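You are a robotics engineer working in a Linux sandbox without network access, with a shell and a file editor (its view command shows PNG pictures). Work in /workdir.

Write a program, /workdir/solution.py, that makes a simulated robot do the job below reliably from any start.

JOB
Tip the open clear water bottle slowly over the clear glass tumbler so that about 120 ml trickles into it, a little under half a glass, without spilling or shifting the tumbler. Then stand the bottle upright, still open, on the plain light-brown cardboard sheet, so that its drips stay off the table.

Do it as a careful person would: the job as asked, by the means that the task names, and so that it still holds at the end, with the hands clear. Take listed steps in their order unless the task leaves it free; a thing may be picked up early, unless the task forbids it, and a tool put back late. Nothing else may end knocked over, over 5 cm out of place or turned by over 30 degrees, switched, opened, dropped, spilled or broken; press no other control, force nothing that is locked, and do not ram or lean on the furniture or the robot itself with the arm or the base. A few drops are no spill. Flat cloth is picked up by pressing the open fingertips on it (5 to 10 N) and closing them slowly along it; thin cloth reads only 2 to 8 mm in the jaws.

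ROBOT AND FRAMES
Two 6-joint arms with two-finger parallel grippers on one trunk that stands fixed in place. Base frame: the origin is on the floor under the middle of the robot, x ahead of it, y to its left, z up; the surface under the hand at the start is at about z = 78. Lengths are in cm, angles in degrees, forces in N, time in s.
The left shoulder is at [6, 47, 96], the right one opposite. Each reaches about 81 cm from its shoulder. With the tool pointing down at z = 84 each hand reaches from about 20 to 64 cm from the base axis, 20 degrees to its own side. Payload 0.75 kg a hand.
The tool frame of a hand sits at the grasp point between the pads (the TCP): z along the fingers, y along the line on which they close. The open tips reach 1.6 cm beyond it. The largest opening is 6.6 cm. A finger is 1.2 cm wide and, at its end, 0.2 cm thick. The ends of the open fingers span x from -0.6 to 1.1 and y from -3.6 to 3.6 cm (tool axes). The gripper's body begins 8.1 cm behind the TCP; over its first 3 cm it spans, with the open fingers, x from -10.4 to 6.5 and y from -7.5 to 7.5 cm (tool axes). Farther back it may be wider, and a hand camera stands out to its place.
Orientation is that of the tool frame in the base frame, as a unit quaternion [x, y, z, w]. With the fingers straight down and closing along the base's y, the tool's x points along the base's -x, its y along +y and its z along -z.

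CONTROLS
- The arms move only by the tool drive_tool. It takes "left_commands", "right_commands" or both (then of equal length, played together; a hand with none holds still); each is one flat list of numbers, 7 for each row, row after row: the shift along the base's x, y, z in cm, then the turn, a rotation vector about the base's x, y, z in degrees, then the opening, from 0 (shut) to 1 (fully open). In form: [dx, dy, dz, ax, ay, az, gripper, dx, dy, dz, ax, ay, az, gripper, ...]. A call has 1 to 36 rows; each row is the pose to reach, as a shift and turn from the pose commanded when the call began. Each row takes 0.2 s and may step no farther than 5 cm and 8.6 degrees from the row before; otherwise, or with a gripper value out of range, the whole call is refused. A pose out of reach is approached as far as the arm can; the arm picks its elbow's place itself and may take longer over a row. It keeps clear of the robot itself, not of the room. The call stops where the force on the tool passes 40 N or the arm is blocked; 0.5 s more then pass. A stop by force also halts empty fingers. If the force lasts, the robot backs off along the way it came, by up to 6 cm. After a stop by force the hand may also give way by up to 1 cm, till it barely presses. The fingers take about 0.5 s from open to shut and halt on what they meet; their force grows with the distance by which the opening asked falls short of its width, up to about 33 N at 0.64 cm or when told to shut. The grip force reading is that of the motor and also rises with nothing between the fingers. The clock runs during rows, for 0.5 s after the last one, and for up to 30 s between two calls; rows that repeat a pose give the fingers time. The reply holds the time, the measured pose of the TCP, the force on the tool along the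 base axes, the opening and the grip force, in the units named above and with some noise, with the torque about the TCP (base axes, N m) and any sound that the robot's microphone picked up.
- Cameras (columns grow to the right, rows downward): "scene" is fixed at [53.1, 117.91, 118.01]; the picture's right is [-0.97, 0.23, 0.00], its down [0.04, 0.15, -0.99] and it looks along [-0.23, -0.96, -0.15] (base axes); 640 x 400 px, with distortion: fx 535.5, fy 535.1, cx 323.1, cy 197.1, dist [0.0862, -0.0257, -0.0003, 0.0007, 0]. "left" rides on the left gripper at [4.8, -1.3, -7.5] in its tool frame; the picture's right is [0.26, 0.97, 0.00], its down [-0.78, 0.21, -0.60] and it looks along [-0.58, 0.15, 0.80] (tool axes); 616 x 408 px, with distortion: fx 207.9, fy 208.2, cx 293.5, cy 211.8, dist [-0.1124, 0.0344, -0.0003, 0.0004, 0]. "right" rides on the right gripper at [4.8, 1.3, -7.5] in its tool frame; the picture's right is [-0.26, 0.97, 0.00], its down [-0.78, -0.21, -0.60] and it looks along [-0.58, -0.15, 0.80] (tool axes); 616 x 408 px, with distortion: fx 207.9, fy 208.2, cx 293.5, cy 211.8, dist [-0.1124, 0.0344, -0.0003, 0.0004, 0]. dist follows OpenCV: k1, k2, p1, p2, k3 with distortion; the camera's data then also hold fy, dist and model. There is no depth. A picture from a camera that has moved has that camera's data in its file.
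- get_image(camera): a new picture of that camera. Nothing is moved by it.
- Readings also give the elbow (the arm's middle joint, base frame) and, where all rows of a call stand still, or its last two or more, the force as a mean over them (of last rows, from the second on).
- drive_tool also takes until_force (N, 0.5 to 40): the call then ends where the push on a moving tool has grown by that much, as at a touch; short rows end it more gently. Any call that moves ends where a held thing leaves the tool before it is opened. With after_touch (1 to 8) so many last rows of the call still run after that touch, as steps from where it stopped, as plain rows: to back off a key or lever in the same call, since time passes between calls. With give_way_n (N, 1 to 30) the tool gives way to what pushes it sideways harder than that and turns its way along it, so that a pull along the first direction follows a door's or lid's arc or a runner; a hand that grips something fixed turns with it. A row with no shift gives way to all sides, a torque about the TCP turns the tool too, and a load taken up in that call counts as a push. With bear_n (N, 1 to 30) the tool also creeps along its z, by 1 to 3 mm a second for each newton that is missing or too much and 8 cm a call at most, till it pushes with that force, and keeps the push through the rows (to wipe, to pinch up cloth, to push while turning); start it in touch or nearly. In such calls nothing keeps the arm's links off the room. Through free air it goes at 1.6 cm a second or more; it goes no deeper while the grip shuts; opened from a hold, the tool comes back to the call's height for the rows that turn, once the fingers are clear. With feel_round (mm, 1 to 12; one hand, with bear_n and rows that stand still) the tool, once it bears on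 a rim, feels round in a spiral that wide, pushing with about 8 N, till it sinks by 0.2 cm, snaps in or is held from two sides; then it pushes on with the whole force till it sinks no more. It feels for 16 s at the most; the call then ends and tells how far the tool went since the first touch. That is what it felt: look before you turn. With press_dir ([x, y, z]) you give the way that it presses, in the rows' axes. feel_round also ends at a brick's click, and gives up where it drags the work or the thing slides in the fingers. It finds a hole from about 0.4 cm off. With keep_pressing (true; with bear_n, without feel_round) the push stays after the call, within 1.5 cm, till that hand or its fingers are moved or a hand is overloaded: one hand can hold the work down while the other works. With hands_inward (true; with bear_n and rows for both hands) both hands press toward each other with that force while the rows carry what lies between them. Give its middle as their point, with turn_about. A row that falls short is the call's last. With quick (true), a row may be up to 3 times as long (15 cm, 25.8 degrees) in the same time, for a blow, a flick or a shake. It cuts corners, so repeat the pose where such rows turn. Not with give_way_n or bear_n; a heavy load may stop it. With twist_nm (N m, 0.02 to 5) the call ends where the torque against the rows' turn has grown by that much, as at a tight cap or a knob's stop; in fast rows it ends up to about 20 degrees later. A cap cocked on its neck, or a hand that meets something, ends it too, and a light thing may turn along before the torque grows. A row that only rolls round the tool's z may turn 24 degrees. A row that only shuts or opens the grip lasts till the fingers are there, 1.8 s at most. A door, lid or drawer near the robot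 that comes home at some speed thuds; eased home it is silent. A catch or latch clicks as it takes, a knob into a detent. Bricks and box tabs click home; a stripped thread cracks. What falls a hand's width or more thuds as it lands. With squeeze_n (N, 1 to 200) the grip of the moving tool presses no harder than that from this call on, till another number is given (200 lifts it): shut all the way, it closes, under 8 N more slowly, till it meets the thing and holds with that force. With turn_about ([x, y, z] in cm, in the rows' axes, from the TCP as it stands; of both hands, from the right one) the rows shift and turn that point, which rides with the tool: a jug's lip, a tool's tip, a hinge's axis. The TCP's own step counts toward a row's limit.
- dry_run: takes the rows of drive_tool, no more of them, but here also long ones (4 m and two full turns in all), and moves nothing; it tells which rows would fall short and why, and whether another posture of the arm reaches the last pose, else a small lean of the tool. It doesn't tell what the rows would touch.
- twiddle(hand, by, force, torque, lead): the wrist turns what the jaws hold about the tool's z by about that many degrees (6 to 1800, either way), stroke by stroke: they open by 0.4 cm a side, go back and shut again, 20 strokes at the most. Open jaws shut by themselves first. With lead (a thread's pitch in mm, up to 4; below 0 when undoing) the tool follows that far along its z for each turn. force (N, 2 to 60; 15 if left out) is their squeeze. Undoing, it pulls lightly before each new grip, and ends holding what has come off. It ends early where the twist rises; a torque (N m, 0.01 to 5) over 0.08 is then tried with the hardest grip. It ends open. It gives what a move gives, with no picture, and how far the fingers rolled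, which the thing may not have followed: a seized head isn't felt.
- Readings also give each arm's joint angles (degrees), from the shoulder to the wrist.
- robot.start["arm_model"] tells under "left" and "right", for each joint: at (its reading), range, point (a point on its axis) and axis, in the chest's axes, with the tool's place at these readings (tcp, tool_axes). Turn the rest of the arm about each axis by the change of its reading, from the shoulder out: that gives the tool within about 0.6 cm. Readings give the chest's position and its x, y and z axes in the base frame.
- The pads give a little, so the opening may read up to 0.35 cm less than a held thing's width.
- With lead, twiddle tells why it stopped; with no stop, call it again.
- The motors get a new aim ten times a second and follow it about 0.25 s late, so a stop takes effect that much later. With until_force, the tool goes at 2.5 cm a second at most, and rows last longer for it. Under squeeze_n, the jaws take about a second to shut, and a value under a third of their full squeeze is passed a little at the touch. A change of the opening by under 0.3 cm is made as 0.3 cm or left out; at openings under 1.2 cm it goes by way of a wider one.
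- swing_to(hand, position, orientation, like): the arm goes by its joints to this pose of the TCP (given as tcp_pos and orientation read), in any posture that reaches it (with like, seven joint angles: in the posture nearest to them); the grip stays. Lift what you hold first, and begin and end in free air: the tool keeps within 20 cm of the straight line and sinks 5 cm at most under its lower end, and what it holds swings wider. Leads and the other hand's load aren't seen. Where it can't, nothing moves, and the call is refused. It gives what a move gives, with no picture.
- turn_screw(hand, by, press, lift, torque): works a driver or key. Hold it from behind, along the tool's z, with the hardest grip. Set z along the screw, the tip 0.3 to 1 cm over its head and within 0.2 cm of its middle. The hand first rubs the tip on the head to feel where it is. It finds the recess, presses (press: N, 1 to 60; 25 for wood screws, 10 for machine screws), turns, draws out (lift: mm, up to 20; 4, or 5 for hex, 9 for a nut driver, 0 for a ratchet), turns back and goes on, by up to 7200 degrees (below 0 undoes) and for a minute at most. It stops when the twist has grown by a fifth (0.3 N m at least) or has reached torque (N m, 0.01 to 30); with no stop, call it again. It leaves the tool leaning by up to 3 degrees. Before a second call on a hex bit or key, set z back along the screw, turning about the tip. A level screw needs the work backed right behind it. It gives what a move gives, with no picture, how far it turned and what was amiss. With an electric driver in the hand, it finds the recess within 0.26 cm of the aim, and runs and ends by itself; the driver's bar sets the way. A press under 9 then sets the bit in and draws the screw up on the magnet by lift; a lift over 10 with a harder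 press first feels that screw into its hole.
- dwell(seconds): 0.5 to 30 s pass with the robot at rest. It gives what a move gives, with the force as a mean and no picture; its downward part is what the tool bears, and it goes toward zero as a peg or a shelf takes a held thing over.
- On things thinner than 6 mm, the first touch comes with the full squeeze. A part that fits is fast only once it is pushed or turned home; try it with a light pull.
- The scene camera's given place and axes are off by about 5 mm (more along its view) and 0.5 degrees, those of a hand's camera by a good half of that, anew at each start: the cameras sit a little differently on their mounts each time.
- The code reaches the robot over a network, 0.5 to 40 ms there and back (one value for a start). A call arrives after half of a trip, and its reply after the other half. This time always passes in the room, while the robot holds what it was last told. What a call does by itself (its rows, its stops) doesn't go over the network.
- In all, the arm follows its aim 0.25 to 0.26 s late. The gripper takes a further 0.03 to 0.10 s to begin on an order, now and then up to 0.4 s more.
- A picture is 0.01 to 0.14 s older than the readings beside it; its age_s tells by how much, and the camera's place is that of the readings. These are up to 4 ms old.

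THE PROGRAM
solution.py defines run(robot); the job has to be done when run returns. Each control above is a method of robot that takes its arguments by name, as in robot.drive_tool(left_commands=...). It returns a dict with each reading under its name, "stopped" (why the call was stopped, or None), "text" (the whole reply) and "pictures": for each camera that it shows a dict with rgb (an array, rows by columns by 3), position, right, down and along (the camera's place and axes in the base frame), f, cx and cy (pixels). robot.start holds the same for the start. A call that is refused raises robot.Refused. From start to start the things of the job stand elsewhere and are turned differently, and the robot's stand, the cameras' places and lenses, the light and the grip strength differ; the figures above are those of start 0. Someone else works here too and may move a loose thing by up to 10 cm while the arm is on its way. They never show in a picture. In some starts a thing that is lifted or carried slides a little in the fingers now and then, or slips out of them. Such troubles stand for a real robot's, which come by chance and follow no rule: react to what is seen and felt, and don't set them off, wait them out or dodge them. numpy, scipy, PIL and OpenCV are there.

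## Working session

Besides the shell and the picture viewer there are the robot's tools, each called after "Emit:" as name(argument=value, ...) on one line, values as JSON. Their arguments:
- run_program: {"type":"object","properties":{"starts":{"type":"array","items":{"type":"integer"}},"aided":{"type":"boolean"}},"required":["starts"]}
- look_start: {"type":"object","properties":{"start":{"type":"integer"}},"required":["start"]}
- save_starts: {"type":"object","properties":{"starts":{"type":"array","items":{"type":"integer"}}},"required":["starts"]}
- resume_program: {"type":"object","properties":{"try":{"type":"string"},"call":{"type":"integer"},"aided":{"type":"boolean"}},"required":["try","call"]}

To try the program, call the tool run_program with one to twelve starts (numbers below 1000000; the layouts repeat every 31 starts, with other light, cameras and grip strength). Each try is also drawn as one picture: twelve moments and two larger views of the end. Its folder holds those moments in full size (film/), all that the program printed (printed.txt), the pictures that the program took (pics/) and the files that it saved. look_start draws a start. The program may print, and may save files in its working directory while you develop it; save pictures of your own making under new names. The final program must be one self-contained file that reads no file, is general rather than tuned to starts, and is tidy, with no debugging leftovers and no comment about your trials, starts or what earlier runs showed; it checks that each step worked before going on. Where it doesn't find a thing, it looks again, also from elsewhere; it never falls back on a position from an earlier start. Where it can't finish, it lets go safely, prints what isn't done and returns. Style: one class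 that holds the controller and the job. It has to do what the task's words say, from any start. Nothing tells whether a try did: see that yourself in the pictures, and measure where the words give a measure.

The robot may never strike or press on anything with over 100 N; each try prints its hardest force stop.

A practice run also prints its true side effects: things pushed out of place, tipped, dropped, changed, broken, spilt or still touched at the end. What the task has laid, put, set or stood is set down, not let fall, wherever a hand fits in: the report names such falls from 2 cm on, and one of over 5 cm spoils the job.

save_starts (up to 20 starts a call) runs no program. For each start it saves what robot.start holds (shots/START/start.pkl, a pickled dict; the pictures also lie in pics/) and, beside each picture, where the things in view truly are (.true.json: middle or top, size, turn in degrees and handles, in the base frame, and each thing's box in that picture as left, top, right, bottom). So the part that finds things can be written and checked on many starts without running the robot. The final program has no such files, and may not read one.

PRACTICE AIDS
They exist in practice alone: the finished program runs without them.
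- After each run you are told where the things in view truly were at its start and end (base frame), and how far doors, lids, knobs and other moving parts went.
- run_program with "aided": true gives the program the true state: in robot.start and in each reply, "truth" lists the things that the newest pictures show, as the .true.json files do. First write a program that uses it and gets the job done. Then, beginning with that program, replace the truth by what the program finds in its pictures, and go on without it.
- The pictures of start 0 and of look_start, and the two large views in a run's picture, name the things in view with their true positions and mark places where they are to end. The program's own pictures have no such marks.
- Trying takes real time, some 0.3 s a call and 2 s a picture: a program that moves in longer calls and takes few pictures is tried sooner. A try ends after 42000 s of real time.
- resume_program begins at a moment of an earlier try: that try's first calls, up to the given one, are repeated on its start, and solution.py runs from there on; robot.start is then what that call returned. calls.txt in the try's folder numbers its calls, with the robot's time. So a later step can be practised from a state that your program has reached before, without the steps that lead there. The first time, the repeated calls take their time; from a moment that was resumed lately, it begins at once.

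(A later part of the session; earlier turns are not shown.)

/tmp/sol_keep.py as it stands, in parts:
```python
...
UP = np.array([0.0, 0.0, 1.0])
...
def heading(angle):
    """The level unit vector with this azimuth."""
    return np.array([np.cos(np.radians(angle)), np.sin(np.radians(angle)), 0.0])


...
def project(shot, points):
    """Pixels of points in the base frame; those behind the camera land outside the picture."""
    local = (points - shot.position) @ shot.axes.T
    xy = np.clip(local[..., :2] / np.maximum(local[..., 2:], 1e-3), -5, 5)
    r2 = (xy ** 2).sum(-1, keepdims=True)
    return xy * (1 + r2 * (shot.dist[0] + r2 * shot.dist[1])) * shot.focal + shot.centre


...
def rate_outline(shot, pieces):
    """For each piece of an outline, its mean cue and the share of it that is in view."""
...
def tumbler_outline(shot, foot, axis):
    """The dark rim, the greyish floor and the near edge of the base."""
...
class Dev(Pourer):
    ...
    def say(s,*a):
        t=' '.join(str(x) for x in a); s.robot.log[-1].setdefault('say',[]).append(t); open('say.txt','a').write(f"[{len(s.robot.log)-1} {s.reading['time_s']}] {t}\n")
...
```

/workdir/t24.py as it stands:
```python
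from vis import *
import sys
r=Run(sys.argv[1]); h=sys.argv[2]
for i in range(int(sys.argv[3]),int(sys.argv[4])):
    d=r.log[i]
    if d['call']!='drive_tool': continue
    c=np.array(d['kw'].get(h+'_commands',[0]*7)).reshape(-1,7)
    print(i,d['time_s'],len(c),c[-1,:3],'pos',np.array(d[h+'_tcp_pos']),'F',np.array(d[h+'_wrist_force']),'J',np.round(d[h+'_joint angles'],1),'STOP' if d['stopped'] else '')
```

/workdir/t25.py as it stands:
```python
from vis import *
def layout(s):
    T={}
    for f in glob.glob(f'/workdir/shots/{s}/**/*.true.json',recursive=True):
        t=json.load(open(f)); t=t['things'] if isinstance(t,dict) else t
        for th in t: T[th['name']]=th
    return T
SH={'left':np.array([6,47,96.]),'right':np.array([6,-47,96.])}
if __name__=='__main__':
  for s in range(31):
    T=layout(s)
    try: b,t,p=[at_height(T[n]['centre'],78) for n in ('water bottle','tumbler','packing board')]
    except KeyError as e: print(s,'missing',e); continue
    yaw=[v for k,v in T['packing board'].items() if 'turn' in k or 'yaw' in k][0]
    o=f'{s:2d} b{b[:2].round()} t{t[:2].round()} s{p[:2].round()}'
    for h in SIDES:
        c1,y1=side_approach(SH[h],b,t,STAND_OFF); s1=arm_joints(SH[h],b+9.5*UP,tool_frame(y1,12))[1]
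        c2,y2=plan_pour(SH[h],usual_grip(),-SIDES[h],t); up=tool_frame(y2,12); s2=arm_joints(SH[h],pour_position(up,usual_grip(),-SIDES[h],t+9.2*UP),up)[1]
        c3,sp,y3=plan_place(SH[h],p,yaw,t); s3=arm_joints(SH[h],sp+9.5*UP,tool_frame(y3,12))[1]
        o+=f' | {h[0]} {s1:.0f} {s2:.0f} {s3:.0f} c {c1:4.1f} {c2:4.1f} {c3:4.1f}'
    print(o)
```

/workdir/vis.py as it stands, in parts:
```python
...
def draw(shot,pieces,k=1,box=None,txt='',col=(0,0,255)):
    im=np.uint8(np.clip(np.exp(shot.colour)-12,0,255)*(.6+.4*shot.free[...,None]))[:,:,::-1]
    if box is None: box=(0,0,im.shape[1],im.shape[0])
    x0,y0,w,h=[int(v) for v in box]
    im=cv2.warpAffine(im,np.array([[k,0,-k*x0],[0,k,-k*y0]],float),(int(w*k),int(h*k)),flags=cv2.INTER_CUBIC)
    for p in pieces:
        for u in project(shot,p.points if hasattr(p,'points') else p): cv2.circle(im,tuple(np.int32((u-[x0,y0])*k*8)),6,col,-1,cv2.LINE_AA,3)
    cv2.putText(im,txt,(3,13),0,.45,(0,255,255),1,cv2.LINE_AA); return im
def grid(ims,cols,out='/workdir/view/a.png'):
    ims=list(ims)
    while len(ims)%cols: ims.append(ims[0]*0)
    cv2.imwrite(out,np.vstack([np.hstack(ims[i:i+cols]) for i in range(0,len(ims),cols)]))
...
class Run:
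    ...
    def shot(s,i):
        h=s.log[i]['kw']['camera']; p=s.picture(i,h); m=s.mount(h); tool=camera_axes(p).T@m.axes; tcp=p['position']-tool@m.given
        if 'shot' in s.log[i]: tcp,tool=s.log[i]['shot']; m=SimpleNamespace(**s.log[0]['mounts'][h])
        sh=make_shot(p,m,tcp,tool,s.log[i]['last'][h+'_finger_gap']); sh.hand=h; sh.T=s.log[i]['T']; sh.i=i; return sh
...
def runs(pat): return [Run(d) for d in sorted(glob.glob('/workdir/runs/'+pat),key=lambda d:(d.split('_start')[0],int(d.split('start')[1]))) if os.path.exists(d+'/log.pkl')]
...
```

Emit:
resume_program(try="020_start26", call=18)

```text
start 26: the program ran to its end; ended at 25 s after 80 calls; force stops 0; side effects: none; picture: runs/022_start26/film.png
truly, at the start (base frame, cm): water bottle middle [34.9, 10.3, 88.6], turned 61.0 degrees; tumbler middle [41.1, 25.7, 82.6], turned 75.0 degrees; packing board middle [42.5, -22.2, 78.1], turned -81.0 degrees; kitchen scale tare button middle [59.4, -22.5, 79.9], slid to -0.0 (shut 0.0, open 0.2)
truly, at the end (base frame, cm): water bottle middle [34.9, 10.3, 88.6], turned 61.0 degrees; tumbler middle [41.1, 25.7, 82.6], turned 75.0 degrees; packing board middle [42.5, -22.2, 78.1], turned -81.0 degrees; middle table drawer middle [49.8, -2.5, 65.7], slid to 0.0 (shut 0.0, open 33.0)
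truly, parts that move: kitchen scale tare button slides from 0 (shut) to 2 (open) mm: -0 at the start, -0 to -0 on the way, -0 at the end; middle table drawer slides from 0 (shut) to 330 (open) mm: 0 at the start, 0 to 0 on the way, 0 at the end
0 12 18:87.9 20:87.9 22:87.9 24:87.9 26:87.9 28:- 30:- 32:-
0 2 18:89.4 20:89.4 22:89.4 24:89.4 26:89.1 28:84.9 30:84.9 32:84.9
-20 12 18:87.9 20:87.9 22:87.9 24:87.9 26:87.9 28:- 30:- 32:-
-20 2 18:89.4 20:89.4 22:89.4 24:89.4 26:89.1 28:85.5 30:84.9 32:84.3
-45 12 18:87.9 20:87.9 22:87.9 24:87.9 26:87.0 28:- 30:- 32:-
-45 2 18:89.4 20:89.4 22:89.4 24:89.4 26:85.8 28:85.2 30:84.0 32:84.0
-70 12 18:87.6 20:87.6 22:87.6 24:84.9 26:- 28:- 30:- 32:-
-70 2 18:89.4 20:89.4 22:89.1 24:85.8 26:84.9 28:84.3 30:- 32:-
-90 12 18:87.6 20:87.0 22:84.9 24:- 26:- 28:- 30:- 32:-
-90 2 18:89.4 20:88.5 22:85.8 24:84.9 26:- 28:- 30:- 32:-
```

```bash
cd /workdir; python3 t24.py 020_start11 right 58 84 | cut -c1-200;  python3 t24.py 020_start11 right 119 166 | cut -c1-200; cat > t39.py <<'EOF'
from vis import *
import sys
r=Run(sys.argv[1]); sc=[d['scene'] for d in r.log if 'scene' in d][0]; ims=[]
for i in map(int,sys.argv[2:]):
    sh=r.shot(i); o=tumbler_outline(sh,*sc); m=rate_outline(sh,o)[0]; c=project(sh,sc[0]+7*UP)
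    ims.append(draw(sh,o[2:],2.2,(c[0]-100,c[1]-100,200,200),f'{i} {m}'))
grid(ims,len(ims))
EOF
python3 t39.py 020_start11 72 120 122; python3 t33.py | head -40
```

```text
59 60.5 4 [2.58 1.81 0.17] pos [29.94  6.24 93.63] F [-2.5 -7.5 -6.5] J [ 59.7  28.4   0.  110.1 -27.9 -41.5  22. ] 
60 61.9 4 [ 2.61  1.84 -0.63] pos [32.58  8.07 94.18] F [ -6.9 -14.7   0.6] J [ 63.   30.4   0.  104.7  -6.5 -35.4   8.8] 
63 63.4 4 [ 2.5   1.69 -0.5 ] pos [35.    9.71 93.65] F [ -6.8 -16.5   0.7] J [ 66.1  34.5   0.   97.2  19.3 -32.3  -9.9] 
64 64.7 4 [ 2.48  1.53 -0.73] pos [37.55 11.35 92.62] F [ -4.9 -17.2   2.4] J [ 68.3  40.4   0.   86.5  46.6 -32.1 -30.9] 
65 65.8 3 [ 0.96  0.43 -0.48] pos [38.46 11.82 92.16] F [ -4.9 -18.1   2.2] J [ 69.5  43.1   0.   81.   61.1 -33.9 -42.5] 
68 68.7 1 [0 0 0] pos [38.46 11.87 92.19] F [ -4.6 -14.    1.5] J [ 69.5  43.2   0.   80.8  61.1 -33.9 -42.5] 
69 71.0 1 [0 0 0] pos [38.45 11.87 92.2 ] F [ -3.2 -12.4   0.8] J [ 69.5  43.3   0.   80.7  61.2 -34.  -42.5] 
71 72.2 3 [ 0.51  0.44 -0.16] pos [38.7  12.36 92.12] F [ -7.5 -19.1   1. ] J [ 69.2  43.4   0.   77.8  70.5 -30.4 -52.2] 
73 74.0 6 [0. 0. 0.] pos [38.81 12.58 92.3 ] F [-2.  -4.9  0.6] J [ 69.   43.7   0.   77.7  67.5 -30.3 -66.6] 
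74 75.7 6 [-0.03 -0.14 -0.09] pos [38.85 12.47 92.15] F [ 1.3  1.5 -0.5] J [ 69.   43.7   0.   78.2  66.  -30.6 -82.5] 
75 77.4 6 [-0.08 -0.13  0.01] pos [38.82 12.22 91.58] F [-0.6  2.  -2.1] J [ 68.9  43.8   0.   78.4  68.  -30.2 -96.3] 
76 79.2 6 [-0.34  0.11 -1.54] pos [38.6  12.33 90.85] F [2.6 2.7 2.6] J [  69.    44.6    0.    79.1   63.4  -31.  -103. ] 
77 80.5 4 [-0.16  0.02 -1.28] pos [38.37 12.16 89.32] F [-1.4 -8.   2.2] J [  69.3   45.8    0.    79.2   64.4  -31.5 -107.8] 
80 83.1 7 [ 0.61  2.12 -0.02] pos [38.75 14.15 88.99] F [ -8.8 -19.6   2.7] J [  69.4   48.9    0.    67.7   96.8  -27.5 -146. ] 
81 84.2 3 [-0.19  0.36  0.11] pos [38.54 14.52 88.95] F [ -8.3 -18.    2.4] J [  69.1   48.9    0.    67.1   99.5  -25.4 -148.3] 
119 99.5 1 [0. 0. 0.] pos [38.64 14.68 88.72] F [-1.9 -5.9  0. ] J [  68.8   49.2    0.    66.6  100.8  -24.3 -170.1] 
121 100.3 1 [0. 0. 0.] pos [38.64 14.68 88.71] F [-2.1 -7.  -1.1] J [  68.8   49.2    0.    66.6  100.8  -24.3 -170.8] 
123 101.4 3 [0. 0. 0.] pos [38.69 14.63 88.69] F [-1.5 -4.4  0.2] J [  68.7   49.2    0.    66.6  100.9  -24.5 -159.2] 
124 103.2 6 [0. 0. 0.] pos [38.76 14.55 88.68] F [-2.  -7.3  1. ] J [  68.8   49.2    0.    66.6  101.1  -24.8 -151.9] 
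127 106.9 3 [0.   0.   1.31] pos [38.65 14.41 88.43] F [-2.  -9.4 -4.9] J [  68.8   49.2    0.    66.2  105.4  -25.2 -149.7] 
128 108.2 3 [0.02 0.1  2.22] pos [38.73 14.55 88.91] F [  2.9   5.2 -13.2] J [  68.8   49.1    0.    65.2  108.2  -25.7 -146.1] 
129 109.5 3 [-0.07  0.04  2.4 ] pos [38.72 14.48 88.99] F [  7.   17.1 -22.4] J [  68.8   49.     0.    64.9  110.1  -26.1 -144.3] 
130 110.8 3 [-0.09  0.11  2.33] pos [38.65 14.65 89.3 ] F [ 2.2  5.2 -2. ] J [  68.9   49.1    0.    64.2  111.1  -26.5 -144.2] STOP
131 112.1 4 [-0.06 -0.02  2.78] pos [38.57 14.38 88.71] F [  8.6  27.  -14.7] J [  68.9   49.     0.    65.3  110.   -26.2 -143. ] 
132 113.2 3 [0.02 0.18 2.54] pos [38.49 14.43 88.75] F [  6.   13.9 -21.6] J [  68.9   48.9    0.    65.3  110.3  -26.  -143.4] 
133 115.0 3 [0.08 0.15 2.51] pos [38.5  14.72 89.2 ] F [ 1.6  1.1 -2.5] J [  68.9   48.9    0.    64.7  110.8  -25.7 -143.6] STOP
134 116.3 4 [ 0.11 -0.08  2.9 ] pos [38.52 14.59 89.1 ] F [  6.4  20.  -12.8] J [  68.9   48.9    0.    64.9  110.7  -26.  -143.8] 
135 117.6 4 [0.08 0.04 3.  ] pos [38.54 14.59 89.06] F [ 1.4  5.1 -2.4] J [  68.9   48.9    0.    65.   110.2  -25.7 -143. ] STOP
136 118.7 3 [0.05 0.03 2.28] pos [38.63 14.52 89.14] F [ 6.  16.2 -9.1] J [  68.9   48.8    0.    65.2  109.4  -25.9 -142.2] 
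137 120.0 4 [-0.01  0.09  2.95] pos [38.5  14.45 88.95] F [  7.3  19.8 -20.9] J [  68.9   48.7    0.    65.3  110.8  -25.9 -144. ] 
138 120.9 3 [0.07 0.13 2.36] pos [38.49 14.49 88.92] F [ 2.   5.1 -2.2] J [  68.9   48.8    0.    65.3  110.7  -25.8 -143.4] STOP
139 122.0 3 [0.08 0.1  2.38] pos [38.52 14.4  88.86] F [  5.2  15.7 -10. ] J [  68.9   48.8    0.    65.5  109.9  -25.8 -143. ] 
140 123.2 3 [0.06 0.16 2.43] pos [38.49 14.41 88.91] F [  5.3  16.8 -19. ] J [  68.9   48.7    0.    65.6  109.9  -25.7 -143.1] 
141 124.3 3 [0.09 0.16 2.39] pos [38.57 14.72 89.58] F [  7.8  18.9 -24.8] J [  68.8   48.6    0.    64.6  111.6  -25.7 -144.9] 
142 125.2 4 [ 0.03 -0.07  2.52] pos [38.66 14.77 89.7 ] F [ 1.9  3.7 -2.5] J [  68.8   48.6    0.    64.5  110.7  -25.8 -143.2] STOP
143 127.0 6 [0.   0.   1.03] pos [38.6  14.69 89.52] F [ 1.9  8.5 -5.1] J [  68.8   48.6    0.    64.6  111.7  -25.7 -123.1] 
144 128.8 6 [0.03 0.06 1.93] pos [38.57 14.58 89.49] F [  4.4  12.3 -13.5] J [  68.8   48.5    0.    64.7  112.2  -25.9 -102.5] 
145 130.1 4 [0.06 0.2  2.6 ] pos [38.77 14.82 90.38] F [  4.5   9.6 -18.6] J [ 68.9  48.4   0.   63.7 111.9 -26.7 -94.5] 
146 131.3 3 [-0.14 -0.04  1.69] pos [38.73 14.87 90.41] F [-1.1 -0.7 -1.1] J [ 69.   48.5   0.   63.6 111.8 -26.7 -94. ] STOP
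147 132.4 3 [-0.09 -0.1   1.65] pos [38.65 14.65 89.95] F [ 6.6 17.6 -8.7] J [ 69.   48.4   0.   64.3 111.6 -26.7 -94.2] 
148 133.5 3 [-0.02  0.12  2.12] pos [38.71 14.65 90.08] F [  6.4  17.9 -15.1] J [ 69.   48.4   0.   64.4 110.5 -26.7 -93.6] 
149 134.6 3 [-0.06  0.11  1.99] pos [38.67 14.74 90.2 ] F [  6.8  14.8 -21.2] J [ 69.   48.3   0.   64.4 110.4 -26.5 -93.2] 
150 135.7 3 [-0.01  0.02  1.87] pos [38.51 14.83 90.15] F [ 0.4  2.6 -2.3] J [ 69.1  48.3   0.   64.3 110.9 -26.5 -93.3] STOP
151 136.8 3 [ 0.14 -0.06  1.92] pos [38.51 14.78 90.12] F [ 4.1 13.3 -9.5] J [ 69.1  48.3   0.   64.3 111.2 -26.6 -94. ] 
152 137.9 3 [ 0.13 -0.01  1.95] pos [38.6  14.65 90.11] F [  7.   22.9 -14.8] J [ 69.   48.2   0.   64.4 111.1 -26.7 -94.1] 
153 139.1 3 [0.03 0.12 1.96] pos [38.73 14.66 90.33] F [  6.3  13.5 -20.6] J [ 69.   48.2   0.   64.5 110.2 -26.7 -93.4] 
154 140.7 3 [-0.07  0.09  1.73] pos [38.71 14.78 90.47] F [ 0.   0.1 -1.4] J [ 69.   48.2   0.   64.1 110.9 -26.6 -92.9] STOP
155 141.9 3 [-0.06 -0.01  1.59] pos [38.68 14.62 90.17] F [ 6.  17.1 -8.2] J [ 69.   48.2   0.   64.6 110.6 -26.6 -93.8] 
156 143.0 3 [-0.03  0.14  1.9 ] pos [38.64 14.63 90.22] F [  6.2  11.5 -14.2] J [ 69.   48.1   0.   64.6 110.8 -26.5 -93.7] 
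157 144.2 3 [0.   0.13 1.85] pos [38.63 14.75 90.54] F [  6.5  14.9 -18.8] J [ 69.1  48.    0.   64.4 110.4 -26.7 -93.2] 
158 145.3 3 [0.02 0.01 1.52] pos [38.63 14.85 90.76] F [  8.2  20.9 -23.2] J [ 69.1  47.9   0.   64.1 110.9 -26.6 -93.7] 
159 146.4 3 [-0.06 -0.15  1.3 ] pos [38.64 14.92 90.89] F [-1.1 -1.3 -1.1] J [ 69.1  48.    0.   63.8 111.6 -26.7 -93.8] STOP
160 147.6 3 [-0.07 -0.22  1.17] pos [38.68 14.65 90.59] F [ 6.2 14.7 -6.1] J [ 69.1  48.    0.   64.3 110.7 -27.1 -93.4] 
161 148.7 3 [-0.11  0.03  1.46] pos [38.54 14.52 90.19] F [  7.6  24.  -13.4] J [ 69.2  47.9   0.   65.1 109.5 -27.  -92.1] 
162 149.8 3 [0.04 0.15 1.87] pos [38.48 14.59 90.35] F [  3.9  10.7 -18.8] J [ 69.2  47.8   0.   64.9 110.5 -27.  -93.5] 
163 151.0 3 [0.09 0.09 1.71] pos [38.57 14.73 90.77] F [  7.3  17.  -22.6] J [ 69.2  47.7   0.   64.4 110.5 -27.  -93. ] 
164 152.1 4 [-1.94 -3.39  0.53] pos [38.41 14.46 89.93] F [ -4.7 -17.7  -1.3] J [ 69.1  47.8   0.   65.6 110.  -26.4 -92.4] STOP
165 153.4 4 [-1.8  -3.19  1.22] pos [36.43 11.24 88.02] F [  8.3  23.4 -21.2] J [ 66.4  40.6   0.   83.2  81.3 -13.5 -67.9] 
0 l c 4 0 4 span 40 sl0 26 56 | 2^ gap 5.3 sp 41 | 2^ gap 4.4 sp 57
1 l c 0 0 6 span 48 sl0 41 55 | 3 gap 4.1 sp 47 | 3 gap 5.7 sp 55
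2 r c 8 0 2 span 56 sl8 49 25 | 0 gap 5.3 sp 49 | 0 gap 5.8 sp 48
3 r c 0 0 3 span 43 sl0 48 24 | 0 gap 5.3 sp 48 | 0 gap 5.5 sp 47
4 l c 0 0 4 span 36 sl0 46 55 | 2 gap 5.3 sp 46 | 2 gap 4.9 sp 55
5 l c 1 0 0 span 51 sl2 28 49 | 2^ gap 4.1 sp 50 | 3 gap 5.3 sp 49
6 r c 0 0 1 span 49 sl0 48 26 | 0 gap 5.3 sp 48 | 0 gap 5.8 sp 47
7 r c 0 0 3 span 41 sl0 47 23 | 0 gap 5.3 sp 47 | 0 gap 5.6 sp 46
8 l c 0 0 0 span 40 sl0 43 49 | 3 gap 5.3 sp 43 | 2 gap 5.3 sp 49
9 l c 2 0 1 span 54 sl4 48 50 | 2 gap 4.8 sp 49 | 2 gap 5.2 sp 50
10 r c 0 0 3 span 40 sl0 50 23 | 0 gap 5.3 sp 50 | 0 gap 5.7 sp 49
11 r c 0 0 1 span 38 sl0 49 25 | 0 gap 4.9 sp 49 | 0 gap 5.8 sp 48
12 l c 0 0 1 span 37 sl0 49 53 | 1 gap 4.9 sp 49 | 2 gap 5.4 sp 53
13 l c 2 0 4 span 38 sl0 30 54 | 0 gap 5.3 sp 36 | 2^ gap 4.6 sp 55
14 r c 0 0 0 span 47 sl0 48 29 | 0 gap 5.3 sp 48 | 0 gap 5.3 sp 47
15 r c 0 0 2 span 40 sl0 49 25 | 0 gap 5.3 sp 49 | 0 gap 5.8 sp 48
16 l c 7 0 5 span 52 sl6 41 55 | 3 gap 4.3 sp 47 | 2 gap 5.2 sp 55
17 l c 0 0 3 span 35 sl0 39 55 | 2 gap 5.3 sp 39 | 2 gap 5.0 sp 55
18 l c 0 0 4 span 50 sl0 44 55 | 3 gap 5.0 sp 49 | 2 gap 4.9 sp 55
19 l c 5 0 0 span 43 sl0 26 45 | 2^ gap 3.9 sp 44 | 3 gap 5.1 sp 45
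20 r c 0 0 8 span 46 sl0 44 19 | 0 gap 5.3 sp 44 | 0 gap 5.5 sp 43
21 l c 1 0 6 span 34 sl0 41 55 | 2 gap 4.7 sp 41 | 3 gap 5.6 sp 55
22 r c 0 0 2 span 49 sl0 46 26 | 0 gap 5.3 sp 48 | 0 gap 5.5 sp 45
23 l c 4 0 0 span 57 sl8 29 51 | 2^ gap 4.9 sp 50 | 3 gap 5.0 sp 51
24 l c 3 0 0 span 30 sl0 43 50 | 1 gap 4.9 sp 43 | 2 gap 4.8 sp 50
25 r c 0 0 0 span 45 sl0 48 31 | 0 gap 5.3 sp 48 | 0 gap 5.6 sp 47
26 l c 6 0 5 span 32 sl0 27 56 | 3 gap 5.3 sp 31 | 3 gap 5.2 sp 56
27 r c 0 0 8 span 38 sl0 50 19 | 0 gap 5.3 sp 50 | 0 gap 5.8 sp 48
28 r c 0 1 0 span 46 sl0 50 29 | 0 gap 5.3 sp 50 | 0 gap 5.8 sp 49
29 l c 5 0 2 span 29 sl0 30 54 | 3 gap 5.3 sp 30 | 3 gap 5.2 sp 54
30 l c 0 0 7 span 37 sl0 36 56 | 3 gap 5.3 sp 36 | 3 gap 5.6 sp 56
0.940601110458374
```

View /workdir/view/a.png

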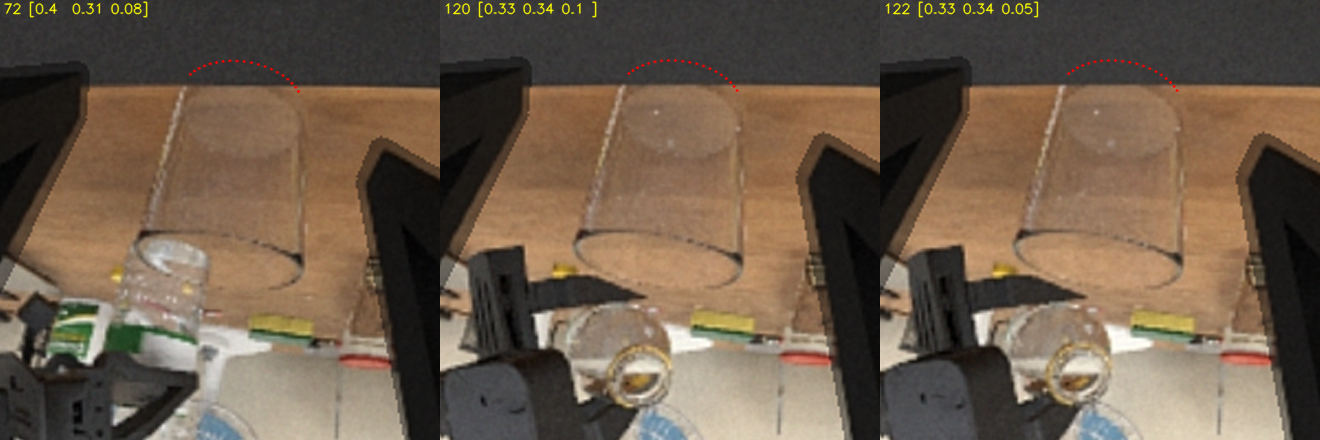

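```bash
cd /workdir && cat > t40.py <<'EOF'
from vis import *
import sys
def ratio(m,m0): return (m[0]*m0[0]+m[2]*m0[2])/(m0[0]**2+m0[2]**2)
for r in runs('019*')+runs('020*'):
    ks=[i for i,d in enumerate(r.log) if 'scene' in d]
    for k in ks:
        sc=r.log[k]['scene']; k0=max(i for i,h in r.pics if i<=k); m0=rate_outline(r.shot(k0),tumbler_outline(r.shot(k0),*sc))[0]
        rs=[];bs=[];mv=[]
        for i,h in r.pics:
            if i<=k or h!=r.log[k0]['kw']['camera']: continue
            if not('aim' in r.log[i]['where'] or 'trickle' in r.log[i]['where']): break
            if (i//2)%3: continue
            sh=r.shot(i); m=rate_outline(sh,tumbler_outline(sh,*sc))[0]; rs.append(ratio(m,m0)); bs.append(m[2]/m0[2])
            mv.append(max(ratio(rate_outline(sh,tumbler_outline(sh,sc[0]+2*heading(a),sc[1]))[0],m0) for a in range(0,360,60)))
        if rs: print(r.name,m0,f'both {min(rs):.2f} base {min(bs):.2f} moved {np.median(mv):.2f} {max(mv):.2f}')
EOF
python3 t40.py
```

```text
019_start2 [0.36 0.49 0.53] both 0.73 base 0.97 moved 0.63 0.74
019_start6 [0.38 0.46 0.54] both 0.77 base 0.98 moved 0.73 0.80
019_start7 [0.37 0.48 0.49] both 0.70 base 0.92 moved 0.71 0.90
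019_start8 [0.2  0.51 0.53] both 0.92 base 0.97 moved 1.23 1.27
019_start9 [0.18 0.52 0.5 ] both 0.96 base 1.00 moved 1.12 1.26
019_start10 [0.33 0.45 0.49] both 0.83 base 1.00 moved 0.70 0.77
019_start12 [0.3  0.54 0.51] both 0.65 base 0.74 moved 0.92 1.03
019_start13 [0.34 0.51 0.56] both 0.72 base 0.83 moved 0.75 0.86
019_start14 [0.35 0.47 0.54] both 0.85 base 0.99 moved 0.76 0.86
019_start17 [0.27 0.43 0.49] both 0.88 base 0.95 moved 0.83 0.96
019_start18 [0.25 0.46 0.49] both 0.79 base 0.80 moved 0.69 0.79
020_start0 [0.34 0.5  0.55] both 0.79 base 0.98 moved 0.96 1.03
020_start3 [0.37 0.46 0.56] both 0.72 base 0.96 moved 0.54 0.69
020_start4 [0.15 0.46 0.52] both 0.97 base 1.01 moved 0.73 0.93
020_start11 [0.4  0.31 0.08] both 0.71 base 0.75 moved 0.24 0.26
020_start15 [0.45 0.47 0.49] both 0.70 base 0.93 moved 0.65 0.74
020_start19 [0.32 0.44 0.47] both 0.76 base 0.96 moved 0.78 1.07
020_start20 [0.3  0.48 0.49] both 0.79 base 0.90 moved 0.72 0.86
020_start21 [0.24 0.49 0.58] both 0.93 base 1.01 moved 0.66 0.87
020_start22 [0.32 0.5  0.55] both 0.78 base 0.99 moved 0.65 0.80
020_start24 [0.22 0.51 0.5 ] both 0.86 base 0.99 moved 0.79 1.01
020_start25 [0.32 0.48 0.43] both 0.84 base 1.01 moved 0.80 0.92
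```

```bash
cd /workdir && cat > t41.py <<'EOF'
from vis import *
import sys
for r in [x for p in sys.argv[1:] for x in runs(p+'*')]:
    ks=[i for i,d in enumerate(r.log) if 'let_go' in d.get('where',[])]
    if not ks: continue
    last=[k for k in ks if k>ks[-1]-25]; h=[d['hand'] for d in r.log if d.get('hand')][-1]
    bs=[r.log[i].get('truth',{}).get('water bottle') for i in range(last[0]-1,last[-1]+2)]
    bs=[b for b in bs if b]
    if not bs: print(r.name,'no truth'); continue
    c=np.array([b['centre'] for b in bs]); print(r.name,h[0],len(last),'tilt',[b.get('tilt') for b in bs],'shift',np.round(np.hypot(*(c-c[0])[:,:2].T).max(),1),'z0',c[0,2])
EOF
python3 t41.py 019 020
```

```text
019_start2 r 1 tilt [1, 0, 0] shift 0.1 z0 88.9
019_start6 r 1 tilt [0, 0, 0] shift 0.0 z0 88.9
019_start7 r 1 tilt [0, 0, 0] shift 0.1 z0 88.9
019_start8 l 1 tilt [1, 0, 0] shift 0.2 z0 88.9
019_start9 l 1 tilt [1, 0, 0] shift 0.2 z0 88.9
019_start10 r 1 tilt [1, 0, 0] shift 0.1 z0 88.9
019_start12 l 1 tilt [1, 0, 0] shift 0.1 z0 88.9
019_start13 l 1 tilt [0, 0, 0] shift 0.0 z0 88.9
019_start14 r 1 tilt [1, 0, 0] shift 0.2 z0 88.9
019_start17 l 1 tilt [0, 0, 0] shift 0.2 z0 88.9
019_start18 l 1 tilt [0, 0, 0] shift 0.1 z0 88.9
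020_start0 l 1 tilt [2, 0, 0] shift 0.4 z0 89.0
020_start3 r 1 tilt [0, 0, 0] shift 0.0 z0 88.9
020_start4 l 1 tilt [9, 4, 3] shift 1.3 z0 89.1
020_start11 r 1 tilt [4, 0, 0] shift 0.8 z0 88.8
020_start15 r 1 tilt [1, 0, 0] shift 0.2 z0 88.9
020_start19 l 1 tilt [1, 0, 0] shift 0.1 z0 88.9
020_start20 r 1 tilt [0, 0, 0] shift 0.0 z0 88.9
020_start21 l 1 tilt [1, 0, 0] shift 0.1 z0 88.9
020_start22 l 1 tilt [1, 0, 0] shift 0.3 z0 88.9
020_start24 l 1 tilt [1, 0, 0] shift 0.1 z0 88.9
020_start25 r 1 tilt [2, 0, 0] shift 0.4 z0 89.0
```

```bash
cd /workdir && sed -i "s/if 'let_go' in d.get('where',\[\])\]/if {'let_go','back_off','take_up_slack'}\&set(d.get('where',[]))]/" t41.py && python3 t41.py 019 020; tail -22 runs/020_start4/say.txt | cut -c1-200; python3 t24.py 020_start4 left 244 276 | cut -c1-200; python3 -c "
from vis import *
r=Run('020_start4')
for i in range(244,276):
    b=r.log[i].get('truth',{}).get('water bottle'); print(i,r.log[i]['where'][2:5],b and (b['centre'],b.get('tilt')))
"
```

```text
019_start2 r 7 tilt [1, 0, 0, 0, 0, 0, 0, 0, 0] shift 0.2 z0 88.9
019_start6 r 7 tilt [0, 0, 0, 0, 0, 0, 0, 0, 0] shift 0.0 z0 88.9
019_start7 r 7 tilt [0, 0, 0, 0, 0, 0, 0, 0, 0] shift 0.6 z0 88.9
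019_start8 l 11 tilt [1, 0, 0, 0, 0, 0, 0, 0, 0, 0, 0, 0, 0] shift 0.2 z0 88.9
019_start9 l 12 tilt [1, 0, 0, 0, 0, 0, 0, 0, 0, 0, 0, 0, 0, 0] shift 0.2 z0 88.9
019_start10 r 8 tilt [1, 0, 0, 0, 0, 0, 2, 0, 0, 0] shift 1.7 z0 88.9
019_start11 r 2 tilt [0, 0, 0, 0] shift 0.0 z0 88.6
019_start12 l 10 tilt [1, 0, 0, 0, 0, 0, 1, 3, 2, 0, 0, 0] shift 2.4 z0 88.9
019_start13 l 10 tilt [0, 0, 0, 0, 0, 0, 0, 0, 0, 0, 0, 0] shift 0.0 z0 88.9
019_start14 r 7 tilt [1, 0, 0, 0, 0, 0, 0, 0, 0] shift 0.2 z0 88.9
019_start17 l 11 tilt [0, 0, 0, 0, 0, 0, 0, 0, 0, 0, 0, 0, 0] shift 0.6 z0 88.9
019_start18 l 10 tilt [0, 0, 0, 0, 0, 0, 0, 0, 0, 0, 0, 0] shift 0.1 z0 88.9
020_start0 l 14 tilt [2, 0, 0, 0, 0, 0, 0, 1, 0, 1, 0, 0, 0, 0, 0, 0] shift 0.4 z0 89.0
020_start3 r 7 tilt [0, 0, 0, 0, 0, 0, 0, 0, 0] shift 0.7 z0 88.9
020_start4 l 11 tilt [9, 4, 3, 2, 1, 1, 0, 0, 0, 0, 0, 0, 0] shift 1.8 z0 89.1
020_start11 r 11 tilt [4, 0, 0, 0, 0, 0, 0, 0, 0, 0, 0, 0, 0] shift 0.8 z0 88.8
020_start15 r 7 tilt [1, 0, 0, 0, 0, 0, 0, 0, 0] shift 0.3 z0 88.9
020_start19 l 10 tilt [1, 0, 0, 0, 0, 0, 0, 0, 0, 0, 0, 0] shift 0.7 z0 88.9
020_start20 r 7 tilt [0, 0, 0, 0, 0, 0, 0, 0, 0] shift 0.5 z0 88.9
020_start21 l 12 tilt [1, 0, 0, 0, 0, 0, 0, 0, 0, 0, 0, 0, 0, 0] shift 0.2 z0 88.9
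020_start22 l 11 tilt [1, 0, 0, 0, 0, 0, 0, 0, 0, 0, 0, 0, 0] shift 1.0 z0 88.9
020_start24 l 10 tilt [1, 0, 0, 0, 0, 0, 0, 0, 0, 0, 0, 0] shift 0.1 z0 88.9
020_start25 r 8 tilt [2, 0, 0, 0, 0, 2, 3, 0, 0, 0] shift 2.2 z0 89.0
020_start26 l 2 tilt [0, 0, 0, 0] shift 0.0 z0 88.6
[221 152.1] measure_grip  -> True left gap 5.25 grip [ 0.9  0.3 -1. ] [ 0. -8. -1.] mid [43.8 19.7 94. ] tilt 0.3 q 0.40 TRUE [43.7, 19.9, 94.0] 2
[225 154.9] measure_grip  -> True left gap 5.22 grip [ 1.1  0.3 -1.1] [ 0. -9. -0.] mid [38.5 15.1 93.4] tilt 0.9 q 0.36 TRUE [38.4, 15.4, 93.4] 2
[229 158.1] measure_grip  -> True left gap 5.22 grip [ 1.1  0.3 -1.1] [ 0. -9. -0.] mid [37.2  7.3 93.6] tilt 0.0 q 0.36 TRUE [37.2, 7.5, 93.6] 1
[233 161.6] measure_grip  -> True left gap 5.14 grip [ 1.4  0.2 -1.5] [  0. -18.  -0.] mid [35.4  0.4 93.3] tilt 8.9 q 0.33 TRUE [35.5, 0.5, 93.2] 4
[237 165.2] measure_grip  -> True left gap 5.14 grip [ 1.4  0.2 -1.5] [  0. -18.  -0.] mid [34.3 -7.7 93.5] tilt 0.0 q 0.34 TRUE [34.4, -7.6, 93.4] 5
[241 169.2] measure_grip  -> True left gap 5.06 grip [ 1.9  0.2 -2.1] [  0. -26.  -0.] mid [ 32.4 -14.4  93.3] tilt 8.7 q 0.25 TRUE [32.7, -14.7, 93.1] 1
[245 172.8] measure_grip  -> True left gap 5.06 grip [ 1.9  0.2 -2.1] [  0. -26.  -0.] mid [ 31.5 -21.5  93.4] tilt 2.3 q 0.25 TRUE [31.8, -21.9, 93.1] 8
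[246 172.8] carry  -> True left
[249 177.2] glimpse ['sheet'] -> True left
[249 177.2] locate ['sheet'] -> None left
[254 181.7] SHORT {'left': np.float64(0.7)} ['move', 'set_down']
[264 190.1] set_fingers  -> None left
[266 192.6] STOP ['left'] stopped in row 3 (left hand): the force on the tool passed its limit at 40 N (the readings are from after the stop); the commanded pose is now the mea
[267 193.9] STOP ['left'] stopped in row 4 (left hand): the force on the tool passed its limit at 40 N (the readings are from after the stop); the commanded pose is now the mea
[274 202.6] back_off  -> None left
[274 202.6] set_down  -> None left
[274 202.6] stand_bottle  -> None left TRUE [30.9, -20.4, 88.9] 0
[277 205.0] glimpse ['bottle'] -> True left
[277 205.0] locate ['bottle'] -> None left
[277 205.0] stands_on_sheet  -> True left
[277 205.0] put_away  -> None left
[279 209.2] withdraw  -> None left
244 172.8 4 [-0.62 -3.42  0.05] pos [ 32.17 -24.33  92.58] F [-6.5 18.2 -2. ] J [70.2 68.   0.  16.8 -1.7 41.9 -0.7] 
247 176.3 1 [0 0 0] pos [ 32.15 -24.36  92.63] F [-5.1 15.7 -1. ] J [70.2 68.2  0.  16.3 -1.7 42.1 -0.7] 
248 177.2 1 [0 0 0] pos [ 32.12 -24.32  92.6 ] F [-5.1 13.9 -0.2] J [70.2 68.2  0.  16.3 -1.7 42.1 -0.7] 
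250 178.4 3 [-0.07 -0.65 -2.16] pos [ 31.98 -24.4   91.57] F [-4.5 15.8 -0.4] J [70.3 69.2  0.  15.9 -1.7 42.  -0.5] 
251 179.1 4 [ 0.04 -0.78 -1.84] pos [ 31.98 -24.45  91.27] F [ 1.5 -3.5  0.9] J [70.3 69.8  0.  15.2 -1.8 42.2 -0.4] 
252 180.1 4 [ 0.05 -0.73 -1.55] pos [ 31.92 -24.47  90.91] F [-4.4 13.1  0. ] J [70.3 70.   0.  15.5 -1.6 41.7 -0.8] 
253 180.9 3 [ 0.1  -0.71 -1.19] pos [ 31.95 -24.52  90.68] F [-2.9  9.   0.5] J [70.4 70.9  0.  14.3 -1.7 42.2 -0.9] 
254 181.7 3 [ 0.07 -0.66 -0.95] pos [ 31.92 -24.47  89.54] F [ 3.4 -5.7 -1. ] J [70.4 71.1  0.  15.5 -2.  41.5 -0.7] 
255 182.4 2 [ 0.1  -0.72 -0.5 ] pos [ 31.84 -24.44  89.01] F [  5.3 -10.6  -2.9] J [70.5 71.1  0.  16.4 -2.1 40.9 -0.6] 
256 183.2 2 [ 0.18 -0.75 -0.49] pos [ 31.87 -24.56  89.57] F [ 1.5 -5.1 -1.5] J [70.5 71.1  0.  15.6 -2.1 40.8 -0.4] 
257 183.9 2 [ 0.15 -0.63 -0.53] pos [ 31.83 -24.53  89.1 ] F [  2.9 -10.3  -2.3] J [70.5 71.1  0.  16.4 -2.1 40.4 -0.4] 
258 184.7 2 [ 0.18 -0.66 -0.51] pos [ 31.85 -24.69  89.92] F [-5.3 13.3 -0.7] J [70.5 71.   0.  15.5 -2.  40.5 -0.4] 
259 185.4 2 [ 0.16 -0.5  -0.55] pos [ 31.85 -24.7   89.95] F [-1.2  1.6  0. ] J [70.5 71.1  0.  15.3 -2.  40.6 -0.4] 
260 186.3 2 [ 0.16 -0.49 -0.55] pos [ 31.79 -24.53  88.48] F [ 2.5 -6.2 -3. ] J [70.5 70.7  0.  18.5 -2.  38.8 -0.4] 
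261 187.1 2 [ 0.21 -0.67 -0.51] pos [ 31.79 -24.54  88.48] F [  9.  -22.5  -1.6] J [70.5 70.6  0.  18.7 -2.  38.5 -0.4] 
262 187.8 2 [ 0.21 -0.66 -0.52] pos [ 31.79 -24.54  88.48] F [  7.7 -20.9  -2.4] J [70.5 70.6  0.  18.7 -2.  38.5 -0.4] 
263 188.6 2 [ 0.21 -0.66 -0.52] pos [ 31.78 -24.54  88.49] F [  6.3 -17.4  -2.7] J [70.5 70.6  0.  18.8 -2.  38.5 -0.4] 
264 190.1 4 [0. 0. 0.] pos [ 31.83 -24.78  90.51] F [-3.1 12.   2.4] J [70.6 70.6  0.  15.5 -2.7 40.4  0.5] 
265 191.1 2 [0. 0. 1.] pos [ 31.84 -24.62  91.23] F [-2.   6.4  1.1] J [70.6 70.9  0.  13.4 -2.7 42.4  0.5] 
266 192.6 3 [-0.35  0.94  0.3 ] pos [ 31.49 -23.66  88.87] F [  3.5 -12.6   1.4] J [70.7 64.4  0.  29.8 -3.3 34.7  0.8] STOP
267 193.9 4 [-0.05 -0.07  2.67] pos [ 31.35 -23.58  89.2 ] F [ 1.5 -6.5  1.3] J [70.7 63.3  0.  31.5 -2.8 33.9  0.8] STOP
268 195.3 4 [ 0.09 -0.15  2.33] pos [ 31.38 -23.61  89.44] F [-4.1 11.1 -6.1] J [70.6 63.3  0.  31.2 -2.9 33.9  0.8] 
269 196.6 4 [ 0.06 -0.12  2.09] pos [ 31.49 -23.72  90.85] F [  9.  -29.9  -3.6] J [70.6 62.3  0.  31.1 -3.1 33.8  0.7] 
270 197.6 2 [-0.05 -0.01  0.68] pos [ 31.53 -23.78  91.47] F [  7.4 -22.5  -5.2] J [70.6 62.1  0.  30.3 -3.1 34.6  0.7] 
271 198.7 3 [-0.44  0.99  0.36] pos [ 31.08 -22.76  92.19] F [ 12.8 -35.7  -1.7] J [70.6 56.6  0.  40.  -3.  30.2  1.1] 
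272 199.9 3 [-0.54  1.35  0.09] pos [ 30.62 -21.44  92.41] F [ 12.6 -32.8  -2.6] J [70.6 51.7  0.  49.1 -3.6 25.9  1.9] 
273 201.2 4 [-1.35  3.44  1.02] pos [ 29.43 -18.25  93.84] F [  9.3 -26.3  -2.4] J [70.7 42.   0.  64.7 -4.9 19.7  3.3] 
274 202.6 4 [-0.87  1.93  0.1 ] pos [ 28.52 -16.29  94.33] F [  5.1 -17.8  -4.6] J [70.8 37.2  0.  72.5 -4.1 16.9  1.9] 
244 ['drive', 'move', 'move'] ([31.8, -21.9, 93.1], 8)
245 ['measure_grip', 'g', 'check_grip'] ([31.8, -21.9, 93.1], 8)
246 ['moved', 'carry', 'g'] ([31.8, -21.9, 93.1], 8)
247 ['drive', 'move', 'move'] ([31.8, -21.9, 93.1], 8)
248 ['drive', 'move', 'move'] ([31.8, -21.9, 93.1], 8)
249 ['glimpse', 'g', '<genexpr>'] ([31.8, -21.9, 93.1], 8)
250 ['drive', 'move', 'move'] ([31.7, -22.0, 92.1], 8)
251 ['drive', 'move', 'move'] ([31.7, -22.0, 91.8], 9)
252 ['drive', 'move', 'move'] ([31.6, -22.1, 91.5], 9)
253 ['drive', 'move', 'move'] ([31.7, -22.1, 91.2], 9)
254 ['drive', 'move', 'move'] ([31.6, -22.0, 90.1], 9)
255 ['drive', 'set_down', 'g'] ([31.6, -22.0, 89.6], 10)
256 ['drive', 'set_down', 'g'] ([31.6, -22.1, 90.1], 9)
257 ['drive', 'set_down', 'g'] ([31.5, -22.1, 89.7], 9)
258 ['drive', 'set_down', 'g'] ([31.6, -22.2, 90.4], 8)
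259 ['drive', 'set_down', 'g'] ([31.6, -22.2, 90.5], 8)
260 ['drive', 'set_down', 'g'] ([31.5, -22.0, 89.1], 9)
261 ['drive', 'set_down', 'g'] ([31.5, -22.1, 89.1], 9)
262 ['drive', 'set_down', 'g'] ([31.5, -22.1, 89.1], 9)
263 ['drive', 'set_down', 'g'] ([31.5, -22.1, 89.1], 9)
264 ['set_fingers', 'g', 'let_go'] ([31.1, -21.0, 89.0], 4)
265 ['drive', 'nudge', 'take_up_slack'] ([31.0, -20.9, 89.0], 3)
266 ['drive', 'move', 'move'] ([31.1, -20.7, 89.0], 2)
267 ['drive', 'move', 'move'] ([31.0, -20.6, 88.9], 1)
268 ['drive', 'move', 'move'] ([31.0, -20.6, 88.9], 1)
269 ['drive', 'move', 'move'] ([30.9, -20.4, 88.9], 0)
270 ['drive', 'move', 'move'] ([30.9, -20.4, 88.9], 0)
271 ['drive', 'move', 'move'] ([30.9, -20.4, 88.9], 0)
272 ['drive', 'move', 'move'] ([30.9, -20.4, 88.9], 0)
273 ['drive', 'move', 'move'] ([30.9, -20.4, 88.9], 0)
274 ['drive', 'move', 'move'] ([30.9, -20.4, 88.9], 0)
275 ['stands_on_sheet', 'g', 'do_job'] ([30.9, -20.4, 88.9], 0)
```

```bash
cd /workdir && cat > t42.py <<'EOF'
import re,glob,sys
for p in sys.argv[1:]:
  for f in sorted(glob.glob(f'/workdir/runs/{p}_start*/say.txt')):
    out=[];last=None
    for l in open(f):
        m=re.match(r'\[(\d+) ([\d.]+)\] measure_grip +-> (\w+) \w+ gap ([\d.]+) grip \[(.*?)\] \[(.*?)\]',l)
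        if 'trickle ' in l: out.append('POUR')
        if 'close_in' in l: out.append('TAKE'); last=None
        if 'RAISED' in l and out[-1]!='RAISED': out.append('RAISED')
        if m:
            g=[float(x) for x in m.group(5).split()]; s=float(m.group(6).split()[1])
            if last is None or abs(s-last[1])>2.5 or abs(g[0]-last[0])>.35: out.append(f"{float(m.group(2)):.0f}s:{m.group(4)}/{g[0]},{g[2]}/{s:.0f}"); last=(g[0],s)
    print(f.split('/')[3],' '.join(out))
EOF
python3 t42.py 018 019 020
```

```text
018_start1 TAKE 31s:5.29/-0.0,-0.7/-0 POUR 127s:5.27/0.0,-0.7/-3
018_start16 TAKE 41s:5.15/0.2,-0.9/0 POUR 152s:4.93/0.4,-1.2/-3
018_start2 TAKE 35s:5.47/-0.2,-0.4/-0 40s:5.44/-0.1,-0.4/-5 49s:5.44/-0.1,-0.5/-9 72s:5.34/0.5,-0.7/-13 POUR 128s:5.27/0.8,-1.0/-21 137s:5.27/0.8,-1.1/-24 POUR RAISED TAKE 235s:5.44/-0.1,-0.3/0 263s:5.41/0.0,-0.4/-3 POUR
018_start23 TAKE 42s:5.41/0.0,-0.6/0 48s:5.41/0.0,-0.7/-4 89s:5.34/0.3,-0.8/-7 POUR 159s:5.3/0.4,-1.0/-10 162s:5.3/0.5,-1.0/-7 176s:5.27/0.7,-0.9/-12
018_start5 TAKE 47s:5.47/-0.1,-0.3/-0 53s:5.47/-0.0,-0.4/-3 POUR
018_start9 TAKE 41s:5.47/0.0,-0.5/-0 47s:5.47/0.0,-0.5/-5 53s:5.47/1.9,-0.2/-6 POUR 162s:5.3/2.3,-0.5/-10 RAISED TAKE 232s:5.35/0.0,-0.9/-0
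019_start10 TAKE 41s:5.36/0.2,-0.6/0 46s:5.51/1.7,-0.4/-4 53s:5.36/4.6,0.5/-4 RAISED TAKE 124s:5.4/0.2,-0.6/0 128s:5.4/2.0,-0.5/-1 POUR 208s:5.21/2.6,-0.9/-6
019_start11 TAKE TAKE TAKE TAKE TAKE RAISED
019_start12 TAKE 31s:5.4/0.1,-0.8/0 42s:5.35/0.2,-0.9/-3 POUR 121s:5.25/0.8,-1.2/-6
019_start13 TAKE 35s:5.34/-0.1,-0.7/-0 40s:5.42/3.7,0.3/-2 RAISED TAKE 101s:5.41/-0.1,-0.6/1 126s:5.31/0.1,-0.8/-2 POUR TAKE 252s:5.39/-0.0,-0.5/0
019_start14 TAKE 40s:5.45/0.0,-0.6/-0 POUR
019_start17 TAKE 32s:5.39/-0.0,-0.7/-0 43s:5.3/0.3,-0.9/-3 74s:5.32/0.5,-1.0/-6 POUR 161s:5.28/1.1,-0.8/-10
019_start18 TAKE 40s:5.35/0.1,-0.6/-0 93s:5.35/0.0,-0.3/-4 POUR
019_start2 TAKE 34s:5.44/-0.2,-0.4/-0 POUR 120s:5.37/-0.1,-0.5/-4
019_start6 TAKE 40s:5.19/-0.1,-0.7/-0 POUR 119s:5.09/0.8,-0.5/-1
019_start7 TAKE 39s:5.3/0.1,-0.7/0 POUR
019_start8 TAKE 31s:5.35/0.1,-0.6/0 78s:5.24/0.8,-0.9/-5 POUR 174s:5.21/1.1,-1.1/-8
019_start9 TAKE 42s:5.45/-0.0,-0.6/-1 52s:5.42/1.9,-0.3/-3 RAISED TAKE 107s:5.42/-0.0,-0.7/0 131s:5.35/0.2,-0.8/-6 POUR 230s:5.3/0.8,-0.9/-8 257s:5.3/0.7,-0.9/-11
020_start0 TAKE 30s:5.36/0.2,-0.7/-0 POUR
020_start11 TAKE 51s:5.37/0.1,-0.7/-0 66s:5.29/0.4,-0.8/-4 80s:5.25/0.9,-1.1/-13 POUR RAISED 160s:5.18/1.1,-0.9/-17
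020_start15 TAKE 29s:5.32/0.0,-0.8/0 POUR
020_start19 TAKE 33s:5.34/0.1,-0.8/0 53s:5.26/0.6,-1.0/-2 POUR 141s:5.19/0.8,-1.3/-5
020_start20 TAKE 41s:5.32/0.1,-0.8/0 POUR
020_start21 TAKE 34s:5.37/-0.0,-0.7/-0 37s:5.32/2.0,-0.3/-1 POUR 129s:5.32/2.4,-0.3/-4 144s:5.21/3.3,-0.7/-7
020_start22 TAKE 44s:5.34/0.2,-0.6/-0 48s:5.36/2.7,-0.0/-2 76s:5.28/2.5,0.3/-7 POUR
020_start24 TAKE 32s:5.18/0.2,-0.8/0 POUR
020_start25 TAKE 40s:5.39/0.1,-0.5/0 POUR 116s:5.36/-0.1,-0.0/-4
020_start26 TAKE TAKE TAKE TAKE TAKE RAISED
020_start3 TAKE 34s:5.4/0.1,-0.6/0 POUR
020_start4 TAKE 32s:5.33/0.1,-0.8/-0 42s:5.3/0.4,-0.9/-3 50s:5.3/0.7,-0.9/-6 POUR 155s:5.22/1.1,-1.1/-9 162s:5.14/1.4,-1.5/-18 169s:5.06/1.9,-2.1/-26
```

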